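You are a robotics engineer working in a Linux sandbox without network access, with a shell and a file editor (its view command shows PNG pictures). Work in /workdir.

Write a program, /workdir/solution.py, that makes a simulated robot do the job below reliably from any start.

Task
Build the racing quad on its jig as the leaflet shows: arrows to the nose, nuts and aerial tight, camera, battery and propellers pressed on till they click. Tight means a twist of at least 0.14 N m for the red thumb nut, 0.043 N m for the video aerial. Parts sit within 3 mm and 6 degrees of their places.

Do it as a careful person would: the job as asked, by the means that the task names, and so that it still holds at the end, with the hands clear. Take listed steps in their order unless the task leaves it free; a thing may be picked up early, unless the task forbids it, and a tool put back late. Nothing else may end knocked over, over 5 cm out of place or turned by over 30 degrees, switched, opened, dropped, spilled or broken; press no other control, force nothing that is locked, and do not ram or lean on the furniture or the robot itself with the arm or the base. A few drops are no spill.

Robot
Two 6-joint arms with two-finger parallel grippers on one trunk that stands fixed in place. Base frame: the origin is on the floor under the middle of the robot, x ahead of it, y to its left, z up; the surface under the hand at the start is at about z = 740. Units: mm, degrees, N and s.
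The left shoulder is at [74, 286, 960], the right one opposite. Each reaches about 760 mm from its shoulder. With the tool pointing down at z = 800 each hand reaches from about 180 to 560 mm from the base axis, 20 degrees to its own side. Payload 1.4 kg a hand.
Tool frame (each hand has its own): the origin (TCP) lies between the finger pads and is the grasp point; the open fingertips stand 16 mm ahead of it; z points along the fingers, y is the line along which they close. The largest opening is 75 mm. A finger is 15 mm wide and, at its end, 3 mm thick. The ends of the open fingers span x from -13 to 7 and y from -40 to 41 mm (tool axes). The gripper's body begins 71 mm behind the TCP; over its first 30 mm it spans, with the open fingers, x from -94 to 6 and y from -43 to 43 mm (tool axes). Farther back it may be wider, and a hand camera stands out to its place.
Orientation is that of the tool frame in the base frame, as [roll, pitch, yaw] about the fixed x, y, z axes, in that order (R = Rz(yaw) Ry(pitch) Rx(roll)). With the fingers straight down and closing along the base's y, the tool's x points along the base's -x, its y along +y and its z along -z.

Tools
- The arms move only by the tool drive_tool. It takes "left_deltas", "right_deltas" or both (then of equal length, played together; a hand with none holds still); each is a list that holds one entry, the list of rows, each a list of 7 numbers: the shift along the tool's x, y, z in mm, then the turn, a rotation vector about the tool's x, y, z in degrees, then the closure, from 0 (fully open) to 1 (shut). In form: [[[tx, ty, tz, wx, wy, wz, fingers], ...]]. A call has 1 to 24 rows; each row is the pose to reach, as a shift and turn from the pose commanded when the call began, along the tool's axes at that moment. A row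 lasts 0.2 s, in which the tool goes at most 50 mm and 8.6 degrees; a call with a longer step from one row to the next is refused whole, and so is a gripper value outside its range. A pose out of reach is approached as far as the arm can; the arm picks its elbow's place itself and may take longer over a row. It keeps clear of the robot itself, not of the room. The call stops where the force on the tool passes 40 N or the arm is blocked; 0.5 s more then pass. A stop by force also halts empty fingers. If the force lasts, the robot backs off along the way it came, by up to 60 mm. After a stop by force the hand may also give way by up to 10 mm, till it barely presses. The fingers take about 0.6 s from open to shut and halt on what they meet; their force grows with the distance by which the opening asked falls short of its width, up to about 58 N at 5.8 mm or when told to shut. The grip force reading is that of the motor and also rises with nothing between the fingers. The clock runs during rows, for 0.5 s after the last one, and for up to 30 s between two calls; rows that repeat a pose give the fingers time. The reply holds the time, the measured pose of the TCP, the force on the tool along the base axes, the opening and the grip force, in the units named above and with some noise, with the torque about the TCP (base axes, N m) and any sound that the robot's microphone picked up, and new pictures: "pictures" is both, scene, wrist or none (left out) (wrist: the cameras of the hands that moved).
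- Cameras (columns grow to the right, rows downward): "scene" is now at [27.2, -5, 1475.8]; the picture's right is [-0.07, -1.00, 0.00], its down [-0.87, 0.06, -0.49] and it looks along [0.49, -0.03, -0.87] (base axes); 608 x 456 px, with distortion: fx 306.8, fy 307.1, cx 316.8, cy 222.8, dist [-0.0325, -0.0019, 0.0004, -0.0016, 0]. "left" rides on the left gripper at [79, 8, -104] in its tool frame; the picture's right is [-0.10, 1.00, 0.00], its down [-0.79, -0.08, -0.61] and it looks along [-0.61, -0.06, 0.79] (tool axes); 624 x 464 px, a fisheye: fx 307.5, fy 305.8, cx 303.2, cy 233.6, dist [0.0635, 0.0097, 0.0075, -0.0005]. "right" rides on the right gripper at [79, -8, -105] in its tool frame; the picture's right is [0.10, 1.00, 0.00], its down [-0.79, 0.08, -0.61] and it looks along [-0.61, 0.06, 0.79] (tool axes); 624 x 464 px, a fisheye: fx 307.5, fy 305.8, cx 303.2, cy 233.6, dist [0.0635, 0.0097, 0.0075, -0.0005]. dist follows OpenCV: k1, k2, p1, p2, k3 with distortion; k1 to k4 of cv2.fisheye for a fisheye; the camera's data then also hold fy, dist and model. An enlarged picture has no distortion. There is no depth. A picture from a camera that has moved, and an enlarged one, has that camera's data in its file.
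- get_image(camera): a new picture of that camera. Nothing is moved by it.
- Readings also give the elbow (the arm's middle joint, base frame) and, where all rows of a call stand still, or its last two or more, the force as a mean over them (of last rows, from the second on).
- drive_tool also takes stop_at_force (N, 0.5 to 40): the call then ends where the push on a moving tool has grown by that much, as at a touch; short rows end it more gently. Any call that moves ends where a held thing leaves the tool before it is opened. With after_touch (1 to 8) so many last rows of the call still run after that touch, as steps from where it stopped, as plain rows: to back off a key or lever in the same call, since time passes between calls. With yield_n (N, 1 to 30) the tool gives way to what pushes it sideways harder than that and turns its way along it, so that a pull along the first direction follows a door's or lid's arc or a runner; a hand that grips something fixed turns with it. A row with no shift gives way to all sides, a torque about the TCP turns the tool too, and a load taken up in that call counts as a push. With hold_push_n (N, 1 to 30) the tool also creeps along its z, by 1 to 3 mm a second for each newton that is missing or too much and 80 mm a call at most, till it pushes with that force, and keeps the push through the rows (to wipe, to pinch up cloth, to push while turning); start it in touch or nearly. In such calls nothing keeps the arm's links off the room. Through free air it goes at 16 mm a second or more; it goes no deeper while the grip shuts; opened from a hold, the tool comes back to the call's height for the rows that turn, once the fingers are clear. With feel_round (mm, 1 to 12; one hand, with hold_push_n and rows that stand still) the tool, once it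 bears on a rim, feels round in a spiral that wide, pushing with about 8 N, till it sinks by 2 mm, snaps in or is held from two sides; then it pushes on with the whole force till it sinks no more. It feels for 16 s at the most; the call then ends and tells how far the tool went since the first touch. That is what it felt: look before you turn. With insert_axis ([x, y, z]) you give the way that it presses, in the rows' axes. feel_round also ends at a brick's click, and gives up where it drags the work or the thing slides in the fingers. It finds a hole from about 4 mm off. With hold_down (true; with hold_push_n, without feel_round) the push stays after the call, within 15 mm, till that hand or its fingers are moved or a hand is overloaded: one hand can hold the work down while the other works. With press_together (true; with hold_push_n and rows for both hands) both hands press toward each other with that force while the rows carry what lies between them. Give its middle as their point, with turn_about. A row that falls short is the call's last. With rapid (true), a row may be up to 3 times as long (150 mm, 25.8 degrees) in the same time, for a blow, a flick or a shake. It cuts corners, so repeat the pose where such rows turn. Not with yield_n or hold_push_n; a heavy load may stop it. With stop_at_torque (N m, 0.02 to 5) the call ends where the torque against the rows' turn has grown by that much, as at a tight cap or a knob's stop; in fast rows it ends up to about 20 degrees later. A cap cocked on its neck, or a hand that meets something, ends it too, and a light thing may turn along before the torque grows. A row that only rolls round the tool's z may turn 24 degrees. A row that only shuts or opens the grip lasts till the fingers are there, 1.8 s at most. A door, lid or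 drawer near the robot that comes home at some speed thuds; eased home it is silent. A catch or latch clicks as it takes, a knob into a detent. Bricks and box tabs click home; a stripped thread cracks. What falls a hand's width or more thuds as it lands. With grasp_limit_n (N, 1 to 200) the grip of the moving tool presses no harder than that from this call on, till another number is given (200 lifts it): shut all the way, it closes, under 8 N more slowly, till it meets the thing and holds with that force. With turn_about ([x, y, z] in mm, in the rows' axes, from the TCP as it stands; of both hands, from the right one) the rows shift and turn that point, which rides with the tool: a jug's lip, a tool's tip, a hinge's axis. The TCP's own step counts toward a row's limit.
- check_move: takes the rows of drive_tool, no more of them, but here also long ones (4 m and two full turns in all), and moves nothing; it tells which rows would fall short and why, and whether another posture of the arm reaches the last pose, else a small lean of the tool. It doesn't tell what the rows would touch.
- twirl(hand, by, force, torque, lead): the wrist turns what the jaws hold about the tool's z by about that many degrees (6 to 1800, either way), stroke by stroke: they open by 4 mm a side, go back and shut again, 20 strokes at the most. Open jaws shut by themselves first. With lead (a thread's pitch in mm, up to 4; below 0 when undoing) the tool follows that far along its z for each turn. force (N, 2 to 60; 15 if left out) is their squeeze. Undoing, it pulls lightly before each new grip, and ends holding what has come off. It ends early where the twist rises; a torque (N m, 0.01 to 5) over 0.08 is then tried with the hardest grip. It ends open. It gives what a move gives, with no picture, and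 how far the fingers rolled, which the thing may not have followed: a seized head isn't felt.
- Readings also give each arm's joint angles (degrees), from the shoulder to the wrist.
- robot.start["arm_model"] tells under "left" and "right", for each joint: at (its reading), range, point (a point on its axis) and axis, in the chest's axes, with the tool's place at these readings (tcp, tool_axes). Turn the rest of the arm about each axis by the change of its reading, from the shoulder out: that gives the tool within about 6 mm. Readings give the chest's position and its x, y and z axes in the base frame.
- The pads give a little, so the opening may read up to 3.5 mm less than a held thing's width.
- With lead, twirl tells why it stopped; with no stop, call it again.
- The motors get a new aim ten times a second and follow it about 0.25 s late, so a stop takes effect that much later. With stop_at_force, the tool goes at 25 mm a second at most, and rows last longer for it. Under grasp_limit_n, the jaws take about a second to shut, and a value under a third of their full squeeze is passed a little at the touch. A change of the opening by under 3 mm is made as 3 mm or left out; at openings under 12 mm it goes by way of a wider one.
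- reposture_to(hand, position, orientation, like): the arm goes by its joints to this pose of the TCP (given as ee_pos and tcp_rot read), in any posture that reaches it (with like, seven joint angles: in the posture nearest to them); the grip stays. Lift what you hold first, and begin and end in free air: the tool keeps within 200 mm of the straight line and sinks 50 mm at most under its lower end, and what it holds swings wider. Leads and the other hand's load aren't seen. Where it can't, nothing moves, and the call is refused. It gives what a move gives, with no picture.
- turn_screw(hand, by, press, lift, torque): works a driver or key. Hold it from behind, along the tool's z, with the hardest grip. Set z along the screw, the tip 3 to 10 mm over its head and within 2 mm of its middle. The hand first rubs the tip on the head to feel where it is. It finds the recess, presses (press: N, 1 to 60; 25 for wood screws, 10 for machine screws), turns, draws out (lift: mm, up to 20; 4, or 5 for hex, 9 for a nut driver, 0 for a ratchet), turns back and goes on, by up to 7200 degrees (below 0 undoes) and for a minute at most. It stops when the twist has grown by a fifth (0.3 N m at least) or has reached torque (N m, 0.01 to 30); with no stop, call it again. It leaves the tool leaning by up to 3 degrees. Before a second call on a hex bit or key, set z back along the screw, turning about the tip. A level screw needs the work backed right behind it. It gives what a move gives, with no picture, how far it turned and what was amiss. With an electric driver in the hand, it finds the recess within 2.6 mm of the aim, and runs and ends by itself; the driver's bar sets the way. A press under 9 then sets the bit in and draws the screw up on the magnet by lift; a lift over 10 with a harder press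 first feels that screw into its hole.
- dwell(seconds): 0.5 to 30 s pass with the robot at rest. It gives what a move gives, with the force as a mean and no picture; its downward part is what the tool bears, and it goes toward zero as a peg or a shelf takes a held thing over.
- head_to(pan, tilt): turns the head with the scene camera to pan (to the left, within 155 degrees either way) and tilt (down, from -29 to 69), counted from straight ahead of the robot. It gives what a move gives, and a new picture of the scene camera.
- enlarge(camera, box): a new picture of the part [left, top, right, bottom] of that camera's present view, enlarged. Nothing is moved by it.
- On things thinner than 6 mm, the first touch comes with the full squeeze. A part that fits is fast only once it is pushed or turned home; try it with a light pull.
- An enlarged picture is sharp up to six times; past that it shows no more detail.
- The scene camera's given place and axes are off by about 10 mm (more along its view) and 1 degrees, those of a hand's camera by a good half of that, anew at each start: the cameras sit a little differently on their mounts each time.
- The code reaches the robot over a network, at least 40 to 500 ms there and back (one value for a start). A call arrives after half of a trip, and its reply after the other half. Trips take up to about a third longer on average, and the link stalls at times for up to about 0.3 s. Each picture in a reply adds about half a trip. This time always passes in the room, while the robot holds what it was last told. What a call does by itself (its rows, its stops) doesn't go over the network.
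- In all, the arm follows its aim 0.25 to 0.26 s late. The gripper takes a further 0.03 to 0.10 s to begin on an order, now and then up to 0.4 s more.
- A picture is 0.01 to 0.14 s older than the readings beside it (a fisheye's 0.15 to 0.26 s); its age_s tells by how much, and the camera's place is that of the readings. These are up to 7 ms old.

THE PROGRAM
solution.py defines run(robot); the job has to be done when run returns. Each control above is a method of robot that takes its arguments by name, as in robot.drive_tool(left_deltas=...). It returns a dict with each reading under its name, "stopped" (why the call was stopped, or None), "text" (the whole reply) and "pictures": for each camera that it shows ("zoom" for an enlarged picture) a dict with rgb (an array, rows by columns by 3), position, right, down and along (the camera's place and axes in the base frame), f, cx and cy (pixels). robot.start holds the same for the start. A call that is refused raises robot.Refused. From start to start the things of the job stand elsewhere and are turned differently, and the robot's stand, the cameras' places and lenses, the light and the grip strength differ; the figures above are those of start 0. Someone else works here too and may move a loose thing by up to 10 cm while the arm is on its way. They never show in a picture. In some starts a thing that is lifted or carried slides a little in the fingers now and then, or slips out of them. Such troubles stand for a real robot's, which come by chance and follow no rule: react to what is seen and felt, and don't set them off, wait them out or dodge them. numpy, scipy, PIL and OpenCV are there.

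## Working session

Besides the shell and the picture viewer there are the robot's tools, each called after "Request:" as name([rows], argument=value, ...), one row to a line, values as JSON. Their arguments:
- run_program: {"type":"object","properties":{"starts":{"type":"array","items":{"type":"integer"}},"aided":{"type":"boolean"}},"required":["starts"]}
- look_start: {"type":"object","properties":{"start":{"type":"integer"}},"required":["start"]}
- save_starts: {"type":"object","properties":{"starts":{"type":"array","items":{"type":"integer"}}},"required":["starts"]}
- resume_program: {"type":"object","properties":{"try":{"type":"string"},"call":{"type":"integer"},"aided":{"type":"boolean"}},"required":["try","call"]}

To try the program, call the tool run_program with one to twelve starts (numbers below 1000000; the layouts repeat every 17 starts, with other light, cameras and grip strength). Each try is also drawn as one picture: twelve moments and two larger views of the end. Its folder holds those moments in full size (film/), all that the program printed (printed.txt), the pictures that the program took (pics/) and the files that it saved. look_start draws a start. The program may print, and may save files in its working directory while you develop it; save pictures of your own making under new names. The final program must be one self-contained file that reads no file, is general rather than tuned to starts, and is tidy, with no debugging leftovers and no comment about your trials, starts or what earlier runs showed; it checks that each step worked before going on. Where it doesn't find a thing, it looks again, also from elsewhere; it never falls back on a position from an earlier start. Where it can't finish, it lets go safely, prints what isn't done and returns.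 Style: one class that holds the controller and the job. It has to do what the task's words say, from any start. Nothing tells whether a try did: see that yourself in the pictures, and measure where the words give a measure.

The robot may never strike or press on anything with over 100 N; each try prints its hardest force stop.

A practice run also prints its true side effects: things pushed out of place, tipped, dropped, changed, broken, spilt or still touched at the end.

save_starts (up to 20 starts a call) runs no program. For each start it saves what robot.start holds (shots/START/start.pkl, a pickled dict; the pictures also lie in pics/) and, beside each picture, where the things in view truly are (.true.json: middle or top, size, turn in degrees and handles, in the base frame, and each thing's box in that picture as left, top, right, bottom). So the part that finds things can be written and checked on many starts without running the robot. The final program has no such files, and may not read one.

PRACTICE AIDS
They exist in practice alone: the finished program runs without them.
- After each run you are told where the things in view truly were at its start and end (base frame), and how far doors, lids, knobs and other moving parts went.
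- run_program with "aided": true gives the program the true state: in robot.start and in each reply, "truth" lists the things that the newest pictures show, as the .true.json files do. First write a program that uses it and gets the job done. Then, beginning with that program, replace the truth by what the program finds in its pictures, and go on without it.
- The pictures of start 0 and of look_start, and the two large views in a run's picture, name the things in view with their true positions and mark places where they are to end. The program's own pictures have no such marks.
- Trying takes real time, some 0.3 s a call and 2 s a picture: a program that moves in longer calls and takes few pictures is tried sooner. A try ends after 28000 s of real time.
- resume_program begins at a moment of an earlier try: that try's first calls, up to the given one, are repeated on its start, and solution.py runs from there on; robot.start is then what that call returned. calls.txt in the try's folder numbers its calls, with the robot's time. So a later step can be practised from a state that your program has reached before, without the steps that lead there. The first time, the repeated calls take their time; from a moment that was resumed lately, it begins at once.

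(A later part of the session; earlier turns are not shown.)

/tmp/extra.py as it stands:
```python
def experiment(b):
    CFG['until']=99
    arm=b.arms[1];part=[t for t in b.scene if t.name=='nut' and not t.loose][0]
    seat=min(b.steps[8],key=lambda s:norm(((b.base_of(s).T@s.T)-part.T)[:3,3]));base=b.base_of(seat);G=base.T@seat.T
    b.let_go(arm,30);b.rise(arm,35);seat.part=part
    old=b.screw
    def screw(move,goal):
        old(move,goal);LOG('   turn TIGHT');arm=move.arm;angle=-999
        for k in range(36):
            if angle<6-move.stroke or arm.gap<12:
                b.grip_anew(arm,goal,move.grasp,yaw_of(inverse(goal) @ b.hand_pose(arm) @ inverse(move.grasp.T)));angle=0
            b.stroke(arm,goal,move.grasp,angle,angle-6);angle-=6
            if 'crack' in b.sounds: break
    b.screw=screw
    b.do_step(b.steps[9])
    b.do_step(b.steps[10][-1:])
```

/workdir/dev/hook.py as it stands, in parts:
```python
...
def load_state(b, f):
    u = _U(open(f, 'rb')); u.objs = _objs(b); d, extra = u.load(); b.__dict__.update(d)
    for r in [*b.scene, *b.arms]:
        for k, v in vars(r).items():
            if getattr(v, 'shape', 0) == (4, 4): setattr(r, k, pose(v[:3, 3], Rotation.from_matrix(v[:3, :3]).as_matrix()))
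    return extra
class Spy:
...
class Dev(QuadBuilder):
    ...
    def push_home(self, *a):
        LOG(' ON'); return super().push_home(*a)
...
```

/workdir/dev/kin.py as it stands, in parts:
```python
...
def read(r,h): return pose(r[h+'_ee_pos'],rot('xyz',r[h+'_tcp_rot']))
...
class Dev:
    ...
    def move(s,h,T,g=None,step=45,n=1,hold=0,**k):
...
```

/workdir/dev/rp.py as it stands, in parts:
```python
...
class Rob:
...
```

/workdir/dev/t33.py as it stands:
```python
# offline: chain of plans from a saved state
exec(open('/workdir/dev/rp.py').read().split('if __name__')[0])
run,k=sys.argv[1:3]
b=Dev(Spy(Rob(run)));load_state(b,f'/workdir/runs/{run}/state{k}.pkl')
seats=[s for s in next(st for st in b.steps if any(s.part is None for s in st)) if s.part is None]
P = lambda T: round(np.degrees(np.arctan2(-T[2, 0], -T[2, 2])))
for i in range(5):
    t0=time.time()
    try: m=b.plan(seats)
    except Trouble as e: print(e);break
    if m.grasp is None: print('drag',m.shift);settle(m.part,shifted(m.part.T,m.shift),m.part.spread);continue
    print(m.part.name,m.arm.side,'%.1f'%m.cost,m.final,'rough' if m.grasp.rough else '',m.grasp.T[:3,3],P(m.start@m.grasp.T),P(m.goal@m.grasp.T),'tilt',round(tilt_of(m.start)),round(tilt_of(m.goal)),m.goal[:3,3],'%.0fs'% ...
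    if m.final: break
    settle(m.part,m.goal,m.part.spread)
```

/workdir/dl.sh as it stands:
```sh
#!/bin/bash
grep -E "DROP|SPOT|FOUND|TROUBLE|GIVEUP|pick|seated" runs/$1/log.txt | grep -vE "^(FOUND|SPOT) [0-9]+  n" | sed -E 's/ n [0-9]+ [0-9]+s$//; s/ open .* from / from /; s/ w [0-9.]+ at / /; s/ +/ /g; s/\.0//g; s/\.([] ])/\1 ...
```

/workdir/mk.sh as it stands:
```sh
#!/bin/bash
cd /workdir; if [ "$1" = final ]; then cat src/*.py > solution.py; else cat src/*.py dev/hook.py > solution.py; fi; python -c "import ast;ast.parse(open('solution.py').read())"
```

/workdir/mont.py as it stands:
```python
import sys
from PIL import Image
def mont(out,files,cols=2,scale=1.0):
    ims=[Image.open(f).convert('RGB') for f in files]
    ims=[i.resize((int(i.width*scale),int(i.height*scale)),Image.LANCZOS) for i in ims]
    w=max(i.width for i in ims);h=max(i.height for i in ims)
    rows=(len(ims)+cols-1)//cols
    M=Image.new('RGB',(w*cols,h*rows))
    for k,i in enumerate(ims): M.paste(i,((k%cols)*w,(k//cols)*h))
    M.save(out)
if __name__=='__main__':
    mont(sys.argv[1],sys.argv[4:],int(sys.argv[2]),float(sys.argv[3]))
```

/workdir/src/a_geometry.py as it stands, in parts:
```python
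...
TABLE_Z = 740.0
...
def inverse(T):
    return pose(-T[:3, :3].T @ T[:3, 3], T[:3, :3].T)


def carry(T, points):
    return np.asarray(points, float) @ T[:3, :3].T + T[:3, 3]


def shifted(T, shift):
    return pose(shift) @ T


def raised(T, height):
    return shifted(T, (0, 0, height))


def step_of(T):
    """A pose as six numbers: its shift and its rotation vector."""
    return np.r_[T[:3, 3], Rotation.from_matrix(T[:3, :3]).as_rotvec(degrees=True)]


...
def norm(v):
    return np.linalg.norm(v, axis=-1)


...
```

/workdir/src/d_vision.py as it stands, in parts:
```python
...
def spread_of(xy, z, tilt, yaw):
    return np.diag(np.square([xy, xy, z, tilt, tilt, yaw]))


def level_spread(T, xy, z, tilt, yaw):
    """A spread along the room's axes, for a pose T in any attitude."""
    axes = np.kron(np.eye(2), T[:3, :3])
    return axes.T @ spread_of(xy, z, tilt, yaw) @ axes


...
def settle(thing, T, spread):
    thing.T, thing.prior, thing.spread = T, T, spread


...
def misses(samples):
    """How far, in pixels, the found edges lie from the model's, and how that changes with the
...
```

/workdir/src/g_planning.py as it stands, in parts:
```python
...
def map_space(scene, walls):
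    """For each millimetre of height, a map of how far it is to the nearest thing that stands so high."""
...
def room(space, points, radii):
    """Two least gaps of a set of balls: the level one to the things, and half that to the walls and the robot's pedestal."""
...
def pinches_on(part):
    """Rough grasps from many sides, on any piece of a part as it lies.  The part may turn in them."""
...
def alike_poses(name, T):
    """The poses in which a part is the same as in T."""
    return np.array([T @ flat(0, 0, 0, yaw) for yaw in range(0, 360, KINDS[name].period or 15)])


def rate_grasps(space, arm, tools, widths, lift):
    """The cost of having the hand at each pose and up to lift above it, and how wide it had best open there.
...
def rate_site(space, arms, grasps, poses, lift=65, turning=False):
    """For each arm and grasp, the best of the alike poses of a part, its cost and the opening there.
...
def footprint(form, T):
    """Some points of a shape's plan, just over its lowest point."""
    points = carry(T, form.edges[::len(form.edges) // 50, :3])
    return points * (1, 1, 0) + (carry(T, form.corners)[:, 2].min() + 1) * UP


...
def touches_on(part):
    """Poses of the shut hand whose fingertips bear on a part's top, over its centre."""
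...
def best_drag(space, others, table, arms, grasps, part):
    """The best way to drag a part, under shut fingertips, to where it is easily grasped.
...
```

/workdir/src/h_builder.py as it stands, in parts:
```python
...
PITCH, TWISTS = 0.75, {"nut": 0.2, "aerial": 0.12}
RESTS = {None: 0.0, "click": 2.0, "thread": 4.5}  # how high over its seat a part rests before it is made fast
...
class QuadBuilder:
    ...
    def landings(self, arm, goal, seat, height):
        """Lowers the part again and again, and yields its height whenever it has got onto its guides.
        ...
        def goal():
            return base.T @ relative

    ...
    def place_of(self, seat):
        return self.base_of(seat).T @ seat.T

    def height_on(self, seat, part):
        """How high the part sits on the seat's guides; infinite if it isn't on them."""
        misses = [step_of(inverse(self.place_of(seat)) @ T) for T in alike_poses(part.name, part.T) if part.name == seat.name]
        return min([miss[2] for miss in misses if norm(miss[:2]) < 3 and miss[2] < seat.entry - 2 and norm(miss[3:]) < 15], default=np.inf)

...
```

```bash
cd /workdir && awk '/FOUND 681/{f=1} f{print; n++} n>34{exit}' runs/033_start25/log.txt | cut -c1-190 | tail -24; echo; awk '/FOUND 859/{f=1} f{print} /SURVEY 1024/{exit}' runs/033_start26/log.txt | grep -vE "^ +[0-9]+ drive r n(1|1[0-9]) |miss|^   turn 0 -(150|135|120)|stop_at_t=0.1 .*g 5[0-9.]+ +$" | cut -c1-170 | tail -48
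```

```text
  688 drive r n5  [302.4 -11.9 816.1] F [-1. -2. -1.] o 18.0 g 40.8  
  689 drive r n8  [447.   34.5 849.6] F [-4. -4. -0.] o 18.0 g 40.7  
  690 drive r n10  [448.4  33.6 823.5] F [-0.  0.  0.] o 18.0 g 40.5  
   miss [-0.2  1.   1.7] [-0.1 -0.3 -0.1] r505
  691 LOOK f875 1.1s tip [ 0. -0.  0.  0.  0. -0.] ca59 grip [ 0.5  0.  -1.6 -0.  -1.5  0.6] SLID
  692 drive r n11  [447.6  34.6 821. ] F [-3. -2.  1.] o 18.0 g 40.5  
   miss [-0.7  1.6  0.7] [ 0.3 -0.3 -0. ] r505
  693 LOOK f877 1.1s tip [ 0. -0.  0. -0. -0. -0.] ca53 grip [ 0.1 -0.1 -0.3  0.2  0.2  0.1] 
TROUBLE the camera could not be lined up
  694 drive r n6  [450.3  35.7 869.9] F [ 3.  2. -1.] o 18.0 g 40.3  
  695 drive r n8  [307.1  -8.5 801.2] F [-1. -1.  0.] o 18.0 g 40.4  
  696 drive r n10  [306.7  -7.1 774.7] F [-0. -0.  3.] o 18.0 g 40.7  
   miss [ 0.7 -0.1  2.2] [0.3 0.1 0. ] r374
  697 drive r n1  [306.1  -6.6 775.2] F [-0. -0. -0.] o 35.0 g 0.0  
  698 drive r n5  [305.2  -7.6 813.3] F [ 0.  0. -1.] o 35.0 g 0.0  
  699 drive r n16  [ 299.5 -341.6 1122.4] F [ 2. -0.  2.] o 35.0 g 0.0  
SURVEY 709 gone []
FOUND 709 ca[307 -19 753] s0.88 m1.71 n 23 1s
MOVE 31 done 8 call 709
 pick camera right cost 1.3 final w 19.2 at [ 5. -0. 33.] pitch 22 22 open 35.2 35.2 stroke 0.0 from [307. -15. 740.] to [448.  26. 765.]
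  710 drive r n15  [309.8  -9.3 836.4] F [ 0. -0.  0.] o 35.0 g 0.0  
  711 drive r n10  [309.4 -10.  813.6] F [0. 1. 0.] o 35.0 g 0.0  
   miss [ 0.7 -2.6 -1.8] [ 0.  -0.4 -0.4] r373
  712 LOOK f492 0.5s tip [ 0.   0.4  0.1  0.1 -0.  -0. ] ji72 tr47 nu59 bopl12 nu27 puar7 grar25 yebo76 ca79

  866 drive r n5  [393.9 -76.7 801.3] F [-0. -1. -1.] o 17.5 g 41.0  
  867 drive r n6  [380.2 -17.8 873.1] F [-2. -1.  0.] o 17.5 g 41.5  
  869 LOOK f869 1.4s tip [-0.3  0.   0.4  0.   0.2  0.2] ji66 puar68 rebo27 blbo6 grpr75 ca57 sl11 bopl29 grar61 grar72 puar66 yebo32 topl77 nu55 grip [-0.8  0.1 -0.4 -0.
  871 LOOK f872 1.4s tip [-0.2  0.2  0.1  0.   0.   0.1] ji62 puar58 rebo29 blbo15 grpr71 ca63 sl13 bopl34 grar70 grar74 puar64 yebo31 sl94 topl76 nu53 grip [ 0. -0. -0. 
  873 LOOK f881 1.4s tip [ 0.1 -0.5  0.4  0.  -0.   0.2] ji63 puar65 rebo42 blbo18 grpr69 ca63 sl21 bopl34 grar67 puar67 yebo23 topl68 nu53 grip [-0.  -0.   0.   0.  -0.1
 at [-1.5 -0.2  4.6  0.2 -0.1 -0.2]
 ON
  874 drive r n7  [381.1 -17.7 833.6] F [0. 0. 4.] o 17.5 g 40.8  
  875 LOOK f881 1.4s tip [ 0.7 -0.9  0.1  0.1  0.1  0.2] ji62 puar68 rebo43 blbo16 grpr68 ca62 sl23 bopl32 grar69 puar67 yebo36 topl69 nu51 grip [ 0. -0. -0. -0.  0.  0.]
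 at [-1.4 -0.   4.6  0.2 -0.2 -0.5]
   turn 0 -105 lag 0.3 Tz -0.01 o 17.5 [-1.2  0.9  0. ] 
   turn 0 -105 lag 0.4 Tz 0.01 o 18.5 [-0.8 -0.1 -1.1] 
   turn 0 -105 lag 0.4 Tz 0.03 o 18.5 [-2.3  1.1  0.1] 
   turn 0 -105 lag 0.3 Tz 0.0 o 17.5 [-1.5  0.5  0.2] 
   turn 0 -105 lag 0.5 Tz 0.03 o 17.5 [-1.9 -0.4  0.3] 
   turn 0 -105 lag 0.4 Tz 0.04 o 18.5 [-1.  -1.   0.8] 
   turn 0 -105 lag 0.2 Tz 0.01 o 18.5 [-1.3  0.4 -1.2] 
   turn 0 -105 lag 0.4 Tz 0.04 o 17.2 [-2.3  1.1  0.3] 
   turn 0 -105 lag 0.4 Tz 0.02 o 18.5 [-0.5 -0.1  0.3] 
   turn 0 -105 lag 0.3 Tz 0.02 o 18.5 [-1.5  0.3 -0.4] 
   turn 0 -104 lag 0.5 Tz 0.0 o 17.2 [-1.3  1.9  0.6] 
   turn 0 -105 lag 0.4 Tz 0.04 o 18.5 [-0.6 -0.1  0.5] 
   turn 0 -105 lag 0.4 Tz 0.0 o 18.5 [-2.6 -0.2 -1. ] 
   turn 0 -105 lag 0.2 Tz 0.04 o 17.5 [-1.3  0.   0.8] 
   turn 0 -105 lag 0.1 Tz 0.01 o 18.5 [-2.4  0.2 -1.5] 
   turn 0 -105 lag 0.5 Tz 0.0 o 18.5 [-1.4  0.2  0.4] 
   turn 0 -105 lag 0.3 Tz -0.01 o 17.5 [-1.2  0.4  0.8] 
   turn 0 -105 lag 0.3 Tz 0.02 o 18.5 [-1.1 -0.5  0.4] 
   turn 0 -105 lag 0.1 Tz 0.04 o 18.5 [-2.7  0.5 -2. ] 
   turn 0 -105 lag 0.5 Tz 0.04 o 17.5 [-2.3  0.1 -1.2] 
   turn 0 -97 lag 0.0 Tz 0.0 o 17.2 [-1.  -0.5  1. ] STOP
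   turn 0 -9 lag 0.0 Tz 0.0 o 17.2 [-1.9  1.4  1. ] STOP
  985 drive r n5  [380.3 -15.8 870.6] F [-1.  0. -1.] o 35.3 g 0.0  
  986 drive r n23  [ 302.3 -341.9 1126.1] F [ 0. -0.  1.] o 35.3 g 0.0  
SURVEY 996 gone []
FOUND 996  n 23 0s
MOVE 40 done 12 call 996
 pick nut right cost 4.6 final w 19.4 at [ 3. -0. 22.] pitch 12 12 open 35.4 35.4 stroke 105.0 from [381. -12. 813.] to [381. -12. 809.]
  997 drive r n24  [382.2 -18.3 897.3] F [-1. -1. -1.] o 35.3 g 0.0  
  999 LOOK f554 1.3s tip [-0.8  0.8 -0.5 -0.1 -0.  -0.2] ji93 puar70 rebo43 blbo24 grpr79 pupr68 ca37 sl21 bopl34 grar70 grar74 puar66 yebo20 topl68 nu36
  1001 LOOK f882 1.4s tip [ 0.1 -0.1  0.7  0.1  0.   0.2] ji78 puar61 rebo25 blbo15 grpr68 ca66 sl16 bopl29 grar73 grar66 puar66 yebo31 topl68 nu37
  1003 LOOK f884 1.4s tip [-0.   0.4  0.7  0.1 -0.   0.1] ji74 puar53 rebo21 blbo13 grpr68 ca61 sl16 bopl27 grar73 grar63 puar64 yebo19 topl65 nu29
  1005 drive r n5  [379.2 -22.6 865.4] F [-0. -2. -4.] o 17.5 g 37.3  
  1008 LOOK f875 1.4s tip [ 0.  0. -0.  0.  0. -0.] nu28 grip [ 0.2  0.   0.2 -0.  -0.  -0. ] 
TROUBLE the nut could not be lined up
  1009 drive r n6  [377.6 -18.4 879.1] F [ 1.  1. -3.] o 17.5 g 36.5  
  1010 drive r n24  [361.8 -83.1 830. ] F [2. 2. 5.] o 17.5 g 37.3  
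SURVEY 1024 gone ['ae', 'nu', 'nu']
```

```bash
cd /workdir && cat src/g_steps.py | tail -21; grep -ho "heard.*" runs/02[678]*/log.txt runs/033*/log.txt | sed 's/[0-9.]\+/N/g' | cut -c1-100 | sort | uniq -c | sort -rn | head; cat > dev/t37.py <<'E'
exec(open('/workdir/dev/rp.py').read().split('if __name__')[0])
run,k,name=sys.argv[1:4]
b=Dev(Spy(Rob(run)));load_state(b,f'/workdir/runs/{run}/state{k}.pkl')
space=map_space(b.scene,b.walls)
for part in [t for t in b.scene if t.loose and t.name==name]:
    others=map_space([t for t in b.scene if t is not part],b.walls)
    print(part.T,'\ntable',b.table[:,:2].round().tolist(),'walls',[(m.round(),n.round(2)) for m,n,_ in b.walls])
    print('grasps',np.isfinite(rate_site(space,b.arms,b.grasps[name],alike_poses(name,part.T)).costs).sum(1))
    T=touches_on(part);print('touch',[np.sort(rate_grasps(space,a,raised(T,3.5),np.zeros(len(T)),65)[0])[:3] for a in b.arms])
    g=pinches_on(part);print('pinch',len(g),g and np.isfinite(rate_site(space,b.arms,g,part.T[None]).costs).sum(1))
    print('foot',footprint(part.form,part.T)[0],room(others,footprint(part.form,part.T),0))
    print('drag',best_drag(space,others,b.table,b.arms,b.grasps[name],part).cost)
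E
python dev/t37.py 033_start27 40 nut; python dev/t37.py 033_start24 74 "green propeller"; python mont.py v/a.png 2 0.9 runs/033_start27/sp902.jpg runs/033_start24/sp1621.jpg
```

```text
# A seat names a part, the seat whose part carries it (none for the jig), its pose on that part, how far
# above that pose it meets its guides, how it is made fast, and how far along x the hand
# leans to slide it down a wall.  The seats of a step are filled in any order.

def seat_for(name, base, x, y, z, yaw, guide_top, fastening=None, lean=0.0):
    return Record(name=name, base=base, T=flat(x, y, z, yaw), entry=guide_top - z, fastening=fastening, lean=lean, part=None)


def make_steps():
    plate = seat_for("bottom plate", None, 0, 0, 22, 0, 30.4)
    arms = [seat_for("green arm" if i == j else "purple arm", plate, STACK * i, STACK * j, 2.5, np.degrees(np.arctan2(j, i)), 43.1)
            for i, j in CORNERS]
    top = seat_for("top plate", plate, 0, 0, 44.5, 0, 56.8)
    return [[plate], arms,
            *[[seat_for(f"{colour} board", plate, 0, 0, 7.5 + 12 * k, 0, 43.1)] for k, colour in enumerate(("red", "blue", "yellow"))],
            [seat_for("camera", plate, 77.1, 0, 2.5, 0, 16.2, "click", -5.0)],
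            [seat_for("sleeve", plate, STUD * i, 0, 2.5, 0, 56.8) for i in (-1, 1)], [top],
            [seat_for("nut", plate, STUD * i, 0, 46.5, 0, 56.8, "thread") for i in (-1, 1)],
            [seat_for("aerial", plate, SOCKET, 0, 14.5, 0, 23.6, "thread")],
            [seat_for(arm.name.replace("arm", "propeller"), arm, MOTOR, 0, 20, 0, 30, "click") for arm in arms],
            [seat_for("battery", top, 0, 0, 2, 0, 11, "click")]]
     20 heard: snap stopped in row N (left hand): the force on the tool changed by as much as was asked; the
      9 heard: snap
      5 heard: thud
      4 heard: snap stopped in row N (right hand): the force on the tool changed by as much as was asked; th
      1 heard: snap stops so far: N
[[   1.     0.2    0.   394.8]
 [  -0.2    1.    -0.  -385.1]
 [  -0.     0.     1.   739.8]
 [   0.     0.     0.     1. ]] 
table [[334.0, -679.0], [302.0, -651.0], [294.0, -631.0], [292.0, 644.0], [301.0, 676.0], [324.0, 701.0], [354.0, 686.0], [773.0, 270.0], [780.0, -220.0], [765.0, -251.0]] walls [(array([563., 478., 740.]), array([ 0.7,  0.7, -0. ])), (array([ 550., -465.,  740.]), array([ 0.7, -0.7, -0. ])), (array([673.,  22., 740.]), array([ 0.9,  0. , -0.3]))]
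grasps [ 0 20]
touch [array([inf, inf, inf]), array([-0.,  0.,  0.])]
pinch 2808 [  0 579]
foot [ 400.7 -386.1  740.8] [72.  76.4]
drag 1.500132060424229
[[  0.7   0.1   0.7 586.9]
 [  0.7   0.   -0.8 -81.6]
 [ -0.1   1.   -0.1 745.2]
 [  0.    0.    0.    1. ]] 
table [[334.0, -679.0], [302.0, -651.0], [294.0, -631.0], [292.0, 644.0], [301.0, 676.0], [324.0, 701.0], [354.0, 686.0], [773.0, 270.0], [780.0, -220.0], [765.0, -251.0]] walls [(array([563., 478., 740.]), array([ 0.7,  0.7, -0. ])), (array([ 550., -465.,  740.]), array([ 0.7, -0.7, -0. ])), (array([673.,  22., 740.]), array([ 0.9,  0. , -0.3]))]
grasps [0 0]
touch [array([23.7,  inf,  inf]), array([4.6, 4.6, 4.6])]
pinch 3240 [0 0]
foot [591.4 -77.7 735.5] [ 0.  31.2]
drag inf
[[  0.8  -0.1   0.6 209.7]
 [ -0.6  -0.1   0.8 -28.6]
 [ -0.   -1.   -0.1 744.7]
 [  0.    0.    0.    1. ]] 
table [[193.0, -696.0], [169.0, -661.0], [189.0, 604.0], [197.0, 656.0], [227.0, 682.0], [661.0, 229.0], [572.0, -345.0], [209.0, -698.0]] walls [(array([444., 456., 740.]), array([ 0.7,  0.7, -0. ])), (array([ 391., -521.,  740.]), array([ 0.7, -0.7, -0. ])), (array([556.,  -6., 740.]), array([ 0.9, -0. , -0.3]))]
grasps [0 0]
touch [array([0.2, 0.2, 0.6]), array([0.2, 0.2, 0.6])]
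pinch 2124 [0 0]
foot [215.  -32.5 737.8] [0. 1.]
drag inf
```

View /workdir/v/a.png

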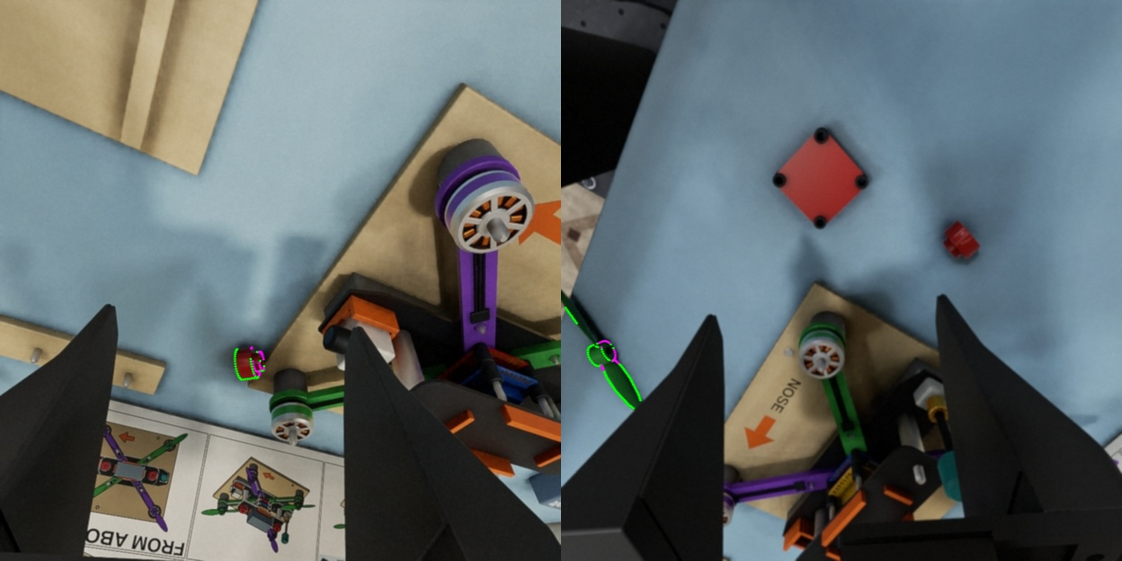

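```bash
cd /workdir && ./ed <<'E'
sub('f_','''def rate(view, thing):''','''def grounded(view, thing):
    """The thing's pose, drawn back along the line of sight if it dips into the table."""
    sunk, sight = TABLE_Z - carry(thing.T, thing.form.corners)[:, 2].min(), carry(thing.T, thing.form.middle) - view.T[:3, 3]
    return shifted(thing.T, sight * sunk / min(sight[2], -30)) if sunk > 0.7 else thing.T


def rate(view, thing):''')
sub('h_','''            settle(thing, thing.T, level_spread(thing.T, 3, *(''','''            settle(thing, grounded(view, thing), level_spread(thing.T, 3, *(''',
'''                settle(thing, thing.T, thing.doubt + ''','''                settle(thing, grounded(view, thing), thing.doubt + ''',
'''            if miss[2] < seat.entry - 3 and norm(miss[:2]) < 3.5:''','''            if self.clicked() or (miss[2] < seat.entry - 3 and norm(miss[:2]) < 3.5):''',
'''    def click(self, arm, height):''','''    def clicked(self):
        return "snap" in self.sounds

    def click(self, arm, height):''',
'''            if "snap" in self.sounds:
                break''','''            if self.clicked():
                break''',
'''        self.sounds = ""
        for height in self.landings(arm, goal, seat, self.height_on(seat, part)):
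            height = self.push_home(arm, goal, seat, height)
            if seat.fastening != "click" or self.click(arm, height):
                break
''','''        self.sounds, height = "", self.height_on(seat, part)
        try:
            for height in self.landings(arm, goal, seat, height):
                height = self.push_home(arm, goal, seat, height)
                if seat.fastening != "click" or self.click(arm, height):
                    break
        except Trouble:
            if not (self.clicked() and arm.held):
                raise
            height = 0.0
''','''            elif seat.fastening and "snap" not in self.sounds:''','''            elif seat.fastening and not self.clicked():''',
'''        settle(part, goal() if seat.fastening else part.prior, part.spread)
''','''        if seat.fastening:
            self.fill(seat, part, goal())
''','''        settle(part, found.T if found.score > 0.45 else goal(), spread_of(0.3, 0.3, 0.3, 1))
        part.loose, seat.part = False, part
''','''        self.fill(seat, part, found.T if found.score > 0.45 else goal())

    @staticmethod
    def fill(seat, part, T):
        settle(part, T, spread_of(0.3, 0.3, 0.3, 1))
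        part.loose, seat.part = False, part
''','''        """Takes the seat as filled if the part is fast there, or is seen to lie home."""''','''        """Looks where the part has come to lie; one that isn't made fast has to be seen home."""''',
'''        arm.held = None
        while turned < 9 * 360:
            place = raised(goal, max(0.0, height - PITCH * turned / 360))
''','''        arm.held, move.seat.begun = None, True
        while turned < 9 * 360:
            place = raised(goal, max(0.0, height - PITCH * turned / 360))
            settle(part, place, part.spread)
''','''        misses = [step_of(inverse(self.place_of(seat)) @ T) for T in alike_poses(part.name, part.T) if part.name == seat.name]
''','''        misses = [step_of(inverse(self.place_of(seat)) @ T) for T in alike_poses(part.name, part.T) if part.name == seat.name]
        if seat.begun and misses and norm(carry(part.T, part.form.middle) - carry(self.place_of(seat), part.form.middle)) < 15:
            return np.clip(misses[0][2], 0, RESTS["thread"])
''','''infinite if it isn't on them."""''','''infinite if it isn't on them.  A begun thread holds it there."""''',
'''                trouble, self.upset = error, True
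''','''                trouble, self.upset = error, True
                print(f"Looking again: {error}.")
''')
sub('g_s','''lean=lean, part=None)''','''lean=lean, part=None, begun=False)''')
E
sed -i "s/^    for r in \[\*b.scene, \*b.arms\]:/    for st in b.steps:\n        for s in st: s.__dict__.setdefault('begun', False)\n    for t in b.scene: t.__dict__.setdefault('sure', True)\n&/" dev/hook.py
cat >> dev/t33.py <<'E'
E
sed -i 's/^seats=\[s for/for t in b.scene:\n    if t.loose: settle(t,raised(t.T,max(0,TABLE_Z-carry(t.T,t.form.corners)[:,2].min())),t.spread)\n&/' dev/t33.py; python dev/t33.py 033_start27 40 & python dev/t33.py 033_start24 74; wait
```

```text
green propeller left 37.1 False rough [  1.7 -15.    8.6] 0 -16 tilt 95 47 [301.2 228.9 745.2] 4s
drag [-65.8 -23.9   0. ]
nut right 10.7 True  [-7.5  0.  20.9] 46 46 tilt 0 0 [519.6 -35.9 809.1] 1s
green propeller left 27.0 False rough [-3.3 -8.1 17.8] 0 21 tilt 47 14 [304.  230.6 741.7] 9s
green propeller left 4.6 True  [-3.2 -0.9 18.9] 8 12 tilt 14 0 [329.2  66.  784. ] 1s
```

```bash
cd /workdir && : > dev/extra.py; echo '{}' > dev/cfg.json; ./mk.sh && timeout 500 python dev/fake.py 4 2>&1 | tail -5
```

```text
The quad is built.
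4 calls 404 rows 3784 41.07970142364502
```

Request:
run_program(starts=[17,18,28,29])

```text
start 17: the program ran to its end; ended at 2144 s after 862 calls; force stops 0; side effects: none; picture: runs/034_start17/film.png
truly, at the start (base frame, mm): bottom plate middle [394.0, -395.0, 768.0], turned 127.0 degrees; green motor arm middle [335.0, 194.0, 755.0], turned 94.0 degrees; green motor arm middle [460.0, 205.0, 755.0], turned 88.0 degrees; purple motor arm middle [363.0, 219.0, 755.0], turned 109.0 degrees; purple motor arm middle [489.0, 178.0, 755.0], turned 59.0 degrees; red speed controller board middle [363.0, -74.0, 746.0], turned -130.0 degrees; blue flight controller board middle [471.0, -124.0, 746.0], turned -85.0 degrees; yellow video transmitter board middle [321.0, -7.0, 746.0], turned -53.0 degrees; top plate middle [433.0, -240.0, 759.0], turned -90.0 degrees; spacer sleeve middle [600.0, -170.0, 767.0], turned -90.0 degrees; spacer sleeve middle [600.0, -225.0, 767.0], turned -90.0 degrees; green push-on propeller middle [514.0, 367.0, 745.0], turned -105.0 degrees; green push-on propeller middle [399.0, 305.0, 745.0], turned -80.0 degrees; purple push-on propeller middle [484.0, 378.0, 745.0], turned -112.0 degrees; purple push-on propeller middle [332.0, 357.0, 745.0], turned -80.0 degrees; red thumb nut middle [527.0, -184.0, 747.0], turned -13.0 degrees
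truly, at the end (base frame, mm): bottom plate middle [485.0, -1.0, 790.0], turned -89.0 degrees; green motor arm middle [533.0, -46.0, 780.0], turned -44.0 degrees; green motor arm middle [439.0, 48.0, 780.0], turned 132.0 degrees; purple motor arm middle [530.0, 50.0, 780.0], turned 50.0 degrees; purple motor arm middle [439.0, -48.0, 780.0], turned -133.0 degrees; red speed controller board middle [485.0, 0.0, 775.0], turned -90.0 degrees; blue flight controller board middle [485.0, 0.0, 787.0], turned -90.0 degrees; yellow video transmitter board middle [485.0, 0.0, 799.0], turned -90.0 degrees; top plate middle [486.0, 1.0, 812.0], turned -89.0 degrees; spacer sleeve middle [485.0, 52.0, 785.0], turned -59.0 degrees; spacer sleeve middle [486.0, -52.0, 785.0], turned -32.0 degrees; green push-on propeller middle [560.0, -73.0, 791.0], turned 131.0 degrees; green push-on propeller middle [414.0, 76.0, 791.0], turned 133.0 degrees; purple push-on propeller middle [554.0, 79.0, 791.0], turned -127.0 degrees; purple push-on propeller middle [413.0, -75.0, 791.0], turned 47.0 degrees; red thumb nut middle [486.0, -52.0, 815.0], turned 23.0 degrees
Looking again: the camera has slid too far in the fingers.
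Looking again: the purple propeller could not be lined up.
Looking again: the left arm was stopped: stopped in row 3 (left hand): the arm was blocked; the commanded pose is now the measured one.
The quad is built.

start 18: the program ran to its end; ended at 4696 s after 1838 calls; force stops 0; side effects: none; picture: runs/034_start18/film.png
truly, at the start (base frame, mm): bottom plate middle [515.0, -353.0, 777.0], turned -137.0 degrees; green motor arm middle [376.0, 136.0, 755.0], turned -84.0 degrees; green motor arm middle [496.0, 203.0, 755.0], turned 118.0 degrees; purple motor arm middle [422.0, 240.0, 755.0], turned 90.0 degrees; purple motor arm middle [542.0, 240.0, 755.0], turned 90.0 degrees; red speed controller board middle [590.0, -368.0, 746.0], turned 139.0 degrees; blue flight controller board middle [556.0, -304.0, 746.0], turned -7.0 degrees; yellow video transmitter board middle [568.0, -203.0, 746.0], turned -126.0 degrees; top plate middle [468.0, -205.0, 759.0], turned -90.0 degrees; spacer sleeve middle [635.0, -135.0, 767.0], turned -90.0 degrees; spacer sleeve middle [635.0, -190.0, 767.0], turned -90.0 degrees; green push-on propeller middle [552.0, 412.0, 745.0], turned -91.0 degrees; green push-on propeller middle [470.0, 355.0, 745.0], turned -66.0 degrees; purple push-on propeller middle [391.0, 340.0, 745.0], turned -114.0 degrees; purple push-on propeller middle [380.0, 441.0, 745.0], turned 36.0 degrees; red thumb nut middle [347.0, -9.0, 747.0], turned 146.0 degrees
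truly, at the end (base frame, mm): bottom plate middle [521.0, 33.0, 790.0], turned -90.0 degrees; green motor arm middle [569.0, -10.0, 780.0], turned -41.0 degrees; green motor arm middle [475.0, 83.0, 780.0], turned 132.0 degrees; purple motor arm middle [475.0, -14.0, 780.0], turned -132.0 degrees; purple motor arm middle [568.0, 81.0, 780.0], turned 43.0 degrees; red speed controller board middle [521.0, 35.0, 775.0], turned -89.0 degrees; blue flight controller board middle [521.0, 35.0, 787.0], turned -89.0 degrees; yellow video transmitter board middle [521.0, 35.0, 799.0], turned -89.0 degrees; top plate middle [520.0, 35.0, 812.0], turned -90.0 degrees; spacer sleeve middle [520.0, 87.0, 785.0], turned -61.0 degrees; spacer sleeve middle [521.0, -17.0, 785.0], turned -49.0 degrees; green push-on propeller middle [598.0, -35.0, 791.0], turned 139.0 degrees; green push-on propeller middle [450.0, 111.0, 791.0], turned -46.0 degrees; purple push-on propeller middle [596.0, 106.0, 791.0], turned -135.0 degrees; purple push-on propeller middle [449.0, -42.0, 791.0], turned 45.0 degrees; red thumb nut middle [520.0, 87.0, 815.0], turned 147.0 degrees
Looking again: the purple arm does not lie as expected.
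Looking again: the purple arm could not be lined up.
Looking again: the green arm could not be lined up.
Looking again: the camera does not lie as expected.
Looking again: the left arm was stopped: stopped in row 13 (left hand): the arm was blocked; the commanded pose is now the measured one.
Looking again: the green propeller did not go on.
Looking again: the green propeller did not go on.
Looking again: the green propeller did not go on.
Looking again: the green propeller did not go on.
Looking again: the green propeller did not go on.
Looking again: the green propeller did not go on.
Looking again: the green propeller did not go on.
Looking again: the green propeller did not go on.
Looking again: the left arm was stopped: stopped in row 11 (left hand): the arm was blocked; the commanded pose is now the measured one.
Looking again: the left arm was stopped: stopped in row 15 (left hand): the arm was blocked; the commanded pose is now the measured one.
Looking again: the green propeller did not go on.
Looking again: the green propeller did not go on.
Looking again: the green propeller did not go on.
Looking again: the green propeller did not go on.
Looking again: the green propeller has slid too far in the fingers.
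Looking again: the green propeller has slid too far in the fingers.
Looking again: row 12 steps farther than a row can; nothing moved.
The quad is built.

start 28: the program ran to its end; ended at 923 s after 512 calls; force stops 0; side effects: none; picture: runs/034_start28/film.png
truly, at the start (base frame, mm): bottom plate middle [313.0, -65.0, 782.0], turned -90.0 degrees; green motor arm middle [315.0, 289.0, 755.0], turned 104.0 degrees; green motor arm middle [416.0, 397.0, 755.0], turned 93.0 degrees; purple motor arm middle [369.0, 400.0, 755.0], turned 86.0 degrees; purple motor arm middle [470.0, 364.0, 755.0], turned 91.0 degrees; red speed controller board middle [370.0, 55.0, 746.0], turned 132.0 degrees; blue flight controller board middle [460.0, -167.0, 746.0], turned 163.0 degrees; yellow video transmitter board middle [292.0, 124.0, 746.0], turned -161.0 degrees; top plate middle [398.0, -63.0, 759.0], turned -90.0 degrees; spacer sleeve middle [565.0, 7.0, 767.0], turned -90.0 degrees; spacer sleeve middle [565.0, -48.0, 767.0], turned -90.0 degrees; green push-on propeller middle [473.0, 522.0, 745.0], turned -96.0 degrees; green push-on propeller middle [323.0, 555.0, 745.0], turned -85.0 degrees; purple push-on propeller middle [444.0, 584.0, 745.0], turned 50.0 degrees; purple push-on propeller middle [287.0, 512.0, 745.0], turned -110.0 degrees; red thumb nut middle [428.0, 74.0, 748.0], turned 162.0 degrees
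truly, at the end (base frame, mm): bottom plate middle [450.0, 175.0, 790.0], turned -89.0 degrees; green motor arm middle [402.0, 224.0, 780.0], turned 135.0 degrees; green motor arm middle [496.0, 129.0, 780.0], turned -46.0 degrees; purple motor arm middle [497.0, 223.0, 780.0], turned 44.0 degrees; purple motor arm middle [403.0, 130.0, 780.0], turned -136.0 degrees; red speed controller board middle [449.0, 176.0, 775.0], turned -89.0 degrees; blue flight controller board middle [450.0, 176.0, 787.0], turned -89.0 degrees; yellow video transmitter board middle [450.0, 176.0, 799.0], turned -89.0 degrees; top plate middle [398.0, -63.0, 759.0], turned -90.0 degrees; spacer sleeve middle [565.0, 7.0, 767.0], turned -90.0 degrees; spacer sleeve middle [565.0, -48.0, 767.0], turned -90.0 degrees; green push-on propeller middle [473.0, 522.0, 745.0], turned -96.0 degrees; green push-on propeller middle [323.0, 555.0, 745.0], turned -85.0 degrees; purple push-on propeller middle [444.0, 584.0, 745.0], turned 50.0 degrees; purple push-on propeller middle [287.0, 512.0, 745.0], turned -110.0 degrees; red thumb nut middle [428.0, 74.0, 748.0], turned 162.0 degrees
Looking again: the blue board does not lie as expected.
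Looking again: the left arm was stopped: stopped in row 4 (left hand): the arm was blocked; the commanded pose is now the measured one.
Looking again: the left arm was stopped: stopped in row 17 (left hand): the arm was blocked (forearm on something outside); the commanded pose is now the measured one.
Looking again: the left arm was stopped: stopped in row 2 (left hand): the arm was blocked (forearm on something outside); the commanded pose is now the measured one.
Looking again: the left arm was stopped: stopped in row 6 (left hand): the arm was blocked (forearm on something outside); the commanded pose is now the measured one.
Looking again: the left arm was stopped: stopped in row 2 (left hand): the arm was blocked (forearm on something outside); the commanded pose is now the measured one.
Looking again: the left arm was stopped: stopped in row 3 (left hand): the arm was blocked (forearm on something outside); the commanded pose is now the measured one.
Looking again: the camera does not lie as expected.
Looking again: the fingers did not get round the camera.
Looking again: the camera does not lie as expected.
Looking again: the fingers did not get round the camera.
Looking again: the left arm was stopped: stopped in row 11 (left hand): the arm was blocked (forearm on something outside); the commanded pose is now the measured one.
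Looking again: the camera does not lie as expected.
Looking again: the camera slipped in the fingers.
Stopped: the camera slipped in the fingers. Not done: camera, sleeve, sleeve, top plate, nut, nut, aerial, green propeller, purple propeller, green propeller, purple propeller, battery

start 29: the program ran to its end; ended at 2680 s after 1197 calls; force stops 0; side effects: none; picture: runs/034_start29/film.png
truly, at the start (base frame, mm): bottom plate middle [277.0, -171.0, 782.0], turned -90.0 degrees; green motor arm middle [282.0, 174.0, 755.0], turned 120.0 degrees; green motor arm middle [290.0, 24.0, 755.0], turned -80.0 degrees; purple motor arm middle [350.0, 255.0, 755.0], turned 95.0 degrees; purple motor arm middle [449.0, 326.0, 755.0], turned 42.0 degrees; red speed controller board middle [265.0, -283.0, 746.0], turned 176.0 degrees; blue flight controller board middle [332.0, -324.0, 746.0], turned 169.0 degrees; yellow video transmitter board middle [456.0, -224.0, 746.0], turned -68.0 degrees; top plate middle [362.0, -169.0, 759.0], turned -90.0 degrees; spacer sleeve middle [529.0, -99.0, 767.0], turned -90.0 degrees; spacer sleeve middle [529.0, -154.0, 767.0], turned -90.0 degrees; green push-on propeller middle [395.0, 392.0, 745.0], turned -117.0 degrees; green push-on propeller middle [321.0, 422.0, 745.0], turned -93.0 degrees; purple push-on propeller middle [363.0, 450.0, 745.0], turned -83.0 degrees; purple push-on propeller middle [252.0, 476.0, 745.0], turned 66.0 degrees; red thumb nut middle [390.0, -292.0, 747.0], turned 23.0 degrees
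truly, at the end (base frame, mm): bottom plate middle [414.0, 70.0, 790.0], turned -91.0 degrees; green motor arm middle [370.0, 120.0, 780.0], turned 130.0 degrees; green motor arm middle [462.0, 24.0, 780.0], turned -44.0 degrees; purple motor arm middle [460.0, 119.0, 780.0], turned 48.0 degrees; purple motor arm middle [367.0, 24.0, 780.0], turned -133.0 degrees; red speed controller board middle [414.0, 71.0, 775.0], turned -91.0 degrees; blue flight controller board middle [414.0, 71.0, 787.0], turned -91.0 degrees; yellow video transmitter board middle [414.0, 71.0, 799.0], turned -91.0 degrees; top plate middle [415.0, 71.0, 812.0], turned -91.0 degrees; spacer sleeve middle [415.0, 123.0, 785.0], turned -67.0 degrees; spacer sleeve middle [414.0, 19.0, 785.0], turned -82.0 degrees; green push-on propeller middle [489.0, -2.0, 791.0], turned 135.0 degrees; green push-on propeller middle [345.0, 149.0, 791.0], turned 131.0 degrees; purple push-on propeller middle [485.0, 148.0, 791.0], turned 50.0 degrees; purple push-on propeller middle [341.0, -4.0, 791.0], turned -136.0 degrees; red thumb nut middle [414.0, 19.0, 815.0], turned -50.0 degrees
Looking again: the camera does not lie as expected.
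Looking again: the nut could not be lined up.
Looking again: the nut does not lie as expected.
Looking again: the green propeller did not go on.
Looking again: the green propeller did not go on.
Looking again: the green propeller did not go on.
Looking again: the green propeller did not go on.
Looking again: the purple propeller could not be lined up.
The quad is built.
```

```bash
cd /workdir; ls; ls runs | tail -8; wc -l src/*.py
```

```text
at.sh
dev
dl.sh
ed
lg.sh
lq.sh
mk.sh
mont.py
old
pics
runs
shots
sm.sh
solution.py
src
src_v
start0
v
033_start24
033_start25
033_start26
033_start27
034_start17
034_start18
034_start28
034_start29
    86 src/a_geometry.py
   162 src/b_solids.py
   126 src/c_parts.py
    15 src/c_robot.py
   288 src/d_vision.py
   125 src/e_arm.py
   329 src/f_finding.py
   375 src/g_planning.py
    24 src/g_steps.py
   776 src/h_builder.py
  2306 total
```

```bash
cd /workdir; ./dl.sh 034_start28 200 | head -150
```

```text
FOUND 12 ca[538 493 750]t90 s0.94 m1.74
 pick bottom plate left cost 0.3 final [-3 -3 38] pitch 12 12 from [321 -60 754] to [454 182 762]
 OK
 pick purple arm left cost 0 final [37 0 17] pitch 0 0 from [368 359 740] to [470 197 765]
 OK
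 pick purple arm left cost 1.5 final [40 0 18] pitch -12 -12 from [473 325 740] to [440 166 765]
 OK
 pick green arm left cost 1.8 final [49 0 18] pitch 12 12 from [421 356 740] to [470 167 765]
 OK
 pick green arm left cost 0.9 final [41 -0 18] pitch 12 12 from [329 248 740] to [439 197 765]
 OK
 pick red board left cost 8.1 final [ 3 -0 18] pitch 12 12 from [376 58 740] to [454 181 770]
 OK
 pick blue board right cost 14.3 stop [ 1 1 18] pitch 0 0 from [ 470 -161 740] to [315 62 740]
SPOT 149 blbo[ 480 -233 746] s0.78 m1.60
TROUBLE the blue board does not lie as expected
 pick blue board right cost 19.6 stop [22 -0 19] pitch 40 40 from [ 480 -233 740] to [315 62 740]
 pick blue board left cost 0.3 final [-2 -2 19] pitch 12 12 from [315 63 740] to [454 182 782]
 OK
 pick yellow board left cost 0 final [-1 -1 18] pitch 0 0 from [298 126 740] to [454 182 794]
 OK
 pick camera left cost 44 stop [ 4 9 28] pitch 43 43 from [551 489 750] to [304 63 750]
TROUBLE the left arm was stopped: stopped in row 4 (left hand): the arm was blocked; the commanded pose is now the measured one
 pick camera left cost 44.5 stop [ 4 11 26] pitch -30 -30 from [551 489 750] to [299 63 750]
TROUBLE the left arm was stopped: stopped in row 17 (left hand): the arm was blocked (forearm on something outside); the commanded pose is now the measured one
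 pick camera left cost 46 stop [ 4 11 26] pitch -30 -30 from [551 489 750] to [299 63 750]
TROUBLE the left arm was stopped: stopped in row 2 (left hand): the arm was blocked (forearm on something outside); the commanded pose is now the measured one
 pick camera left cost 48.1 stop [ 4 11 26] pitch -30 -30 from [551 489 750] to [299 63 750]
TROUBLE the left arm was stopped: stopped in row 6 (left hand): the arm was blocked (forearm on something outside); the commanded pose is now the measured one
 pick camera left cost 50.2 stop [ 4 11 26] pitch -30 -30 from [551 489 750] to [299 63 750]
TROUBLE the left arm was stopped: stopped in row 2 (left hand): the arm was blocked (forearm on something outside); the commanded pose is now the measured one
 pick camera left cost 52.3 stop [ 4 11 26] pitch -30 -30 from [551 489 750] to [299 63 750]
TROUBLE the left arm was stopped: stopped in row 3 (left hand): the arm was blocked (forearm on something outside); the commanded pose is now the measured one
 pick camera left cost 45.8 stop [ 4 9 28] pitch 43 43 from [551 489 750] to [304 63 750]
SPOT 329 ca[534 505 754]t43 s0.88 m1.65
TROUBLE the camera does not lie as expected
FOUND 341 ca[538 493 750]t90 s0.89 m1.68
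 pick camera left cost 54.4 stop [ 4 11 26] pitch -30 -30 from [551 489 750] to [299 63 750]
TROUBLE the fingers did not get round the camera
 pick camera left cost 56.6 stop [ 6 11 13] pitch 30 30 from [551 489 750] to [286 78 750]
SPOT 370 ca[527 485 754]t5 s0.88 m1.28
TROUBLE the camera does not lie as expected
 pick camera left cost 16.4 stop [ 4 -0 32] pitch 4 0 from [531 488 741] to [303 80 740]
TROUBLE the fingers did not get round the camera
FOUND 399 ca[538 493 750]t90 s0.92 m1.71
 pick camera left cost 56.1 stop [ 4 11 26] pitch -30 -30 from [551 489 750] to [299 63 750]
TROUBLE the left arm was stopped: stopped in row 11 (left hand): the arm was blocked (forearm on something outside); the commanded pose is now the measured one
 pick camera left cost 57.7 stop [ 8 10 13] pitch 39 39 from [551 489 750] to [286 78 750]
 pick camera left cost 39.1 stop [ 0 12 13] pitch 0 0 from [286 77 750] to [304 63 750]
SPOT 440 ca[299 75 750]t90 s0.73 m0.98
TROUBLE the camera does not lie as expected
 pick camera right cost 39.1 stop [ 4 12 20] pitch 0 0 from [285 76 750] to [304 63 750]
 pick camera left cost 24.3 stop [ 4 10 27] pitch -39 51 from [306 63 750] to [296 78 740]
TROUBLE the camera slipped in the fingers
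FOUND 493 ca[336 61 750]t90 s0.85 m1.67
 pick camera left cost 34 stop [ 4 -9 29] pitch 47 -43 from [345 51 750] to [304 77 740]
```

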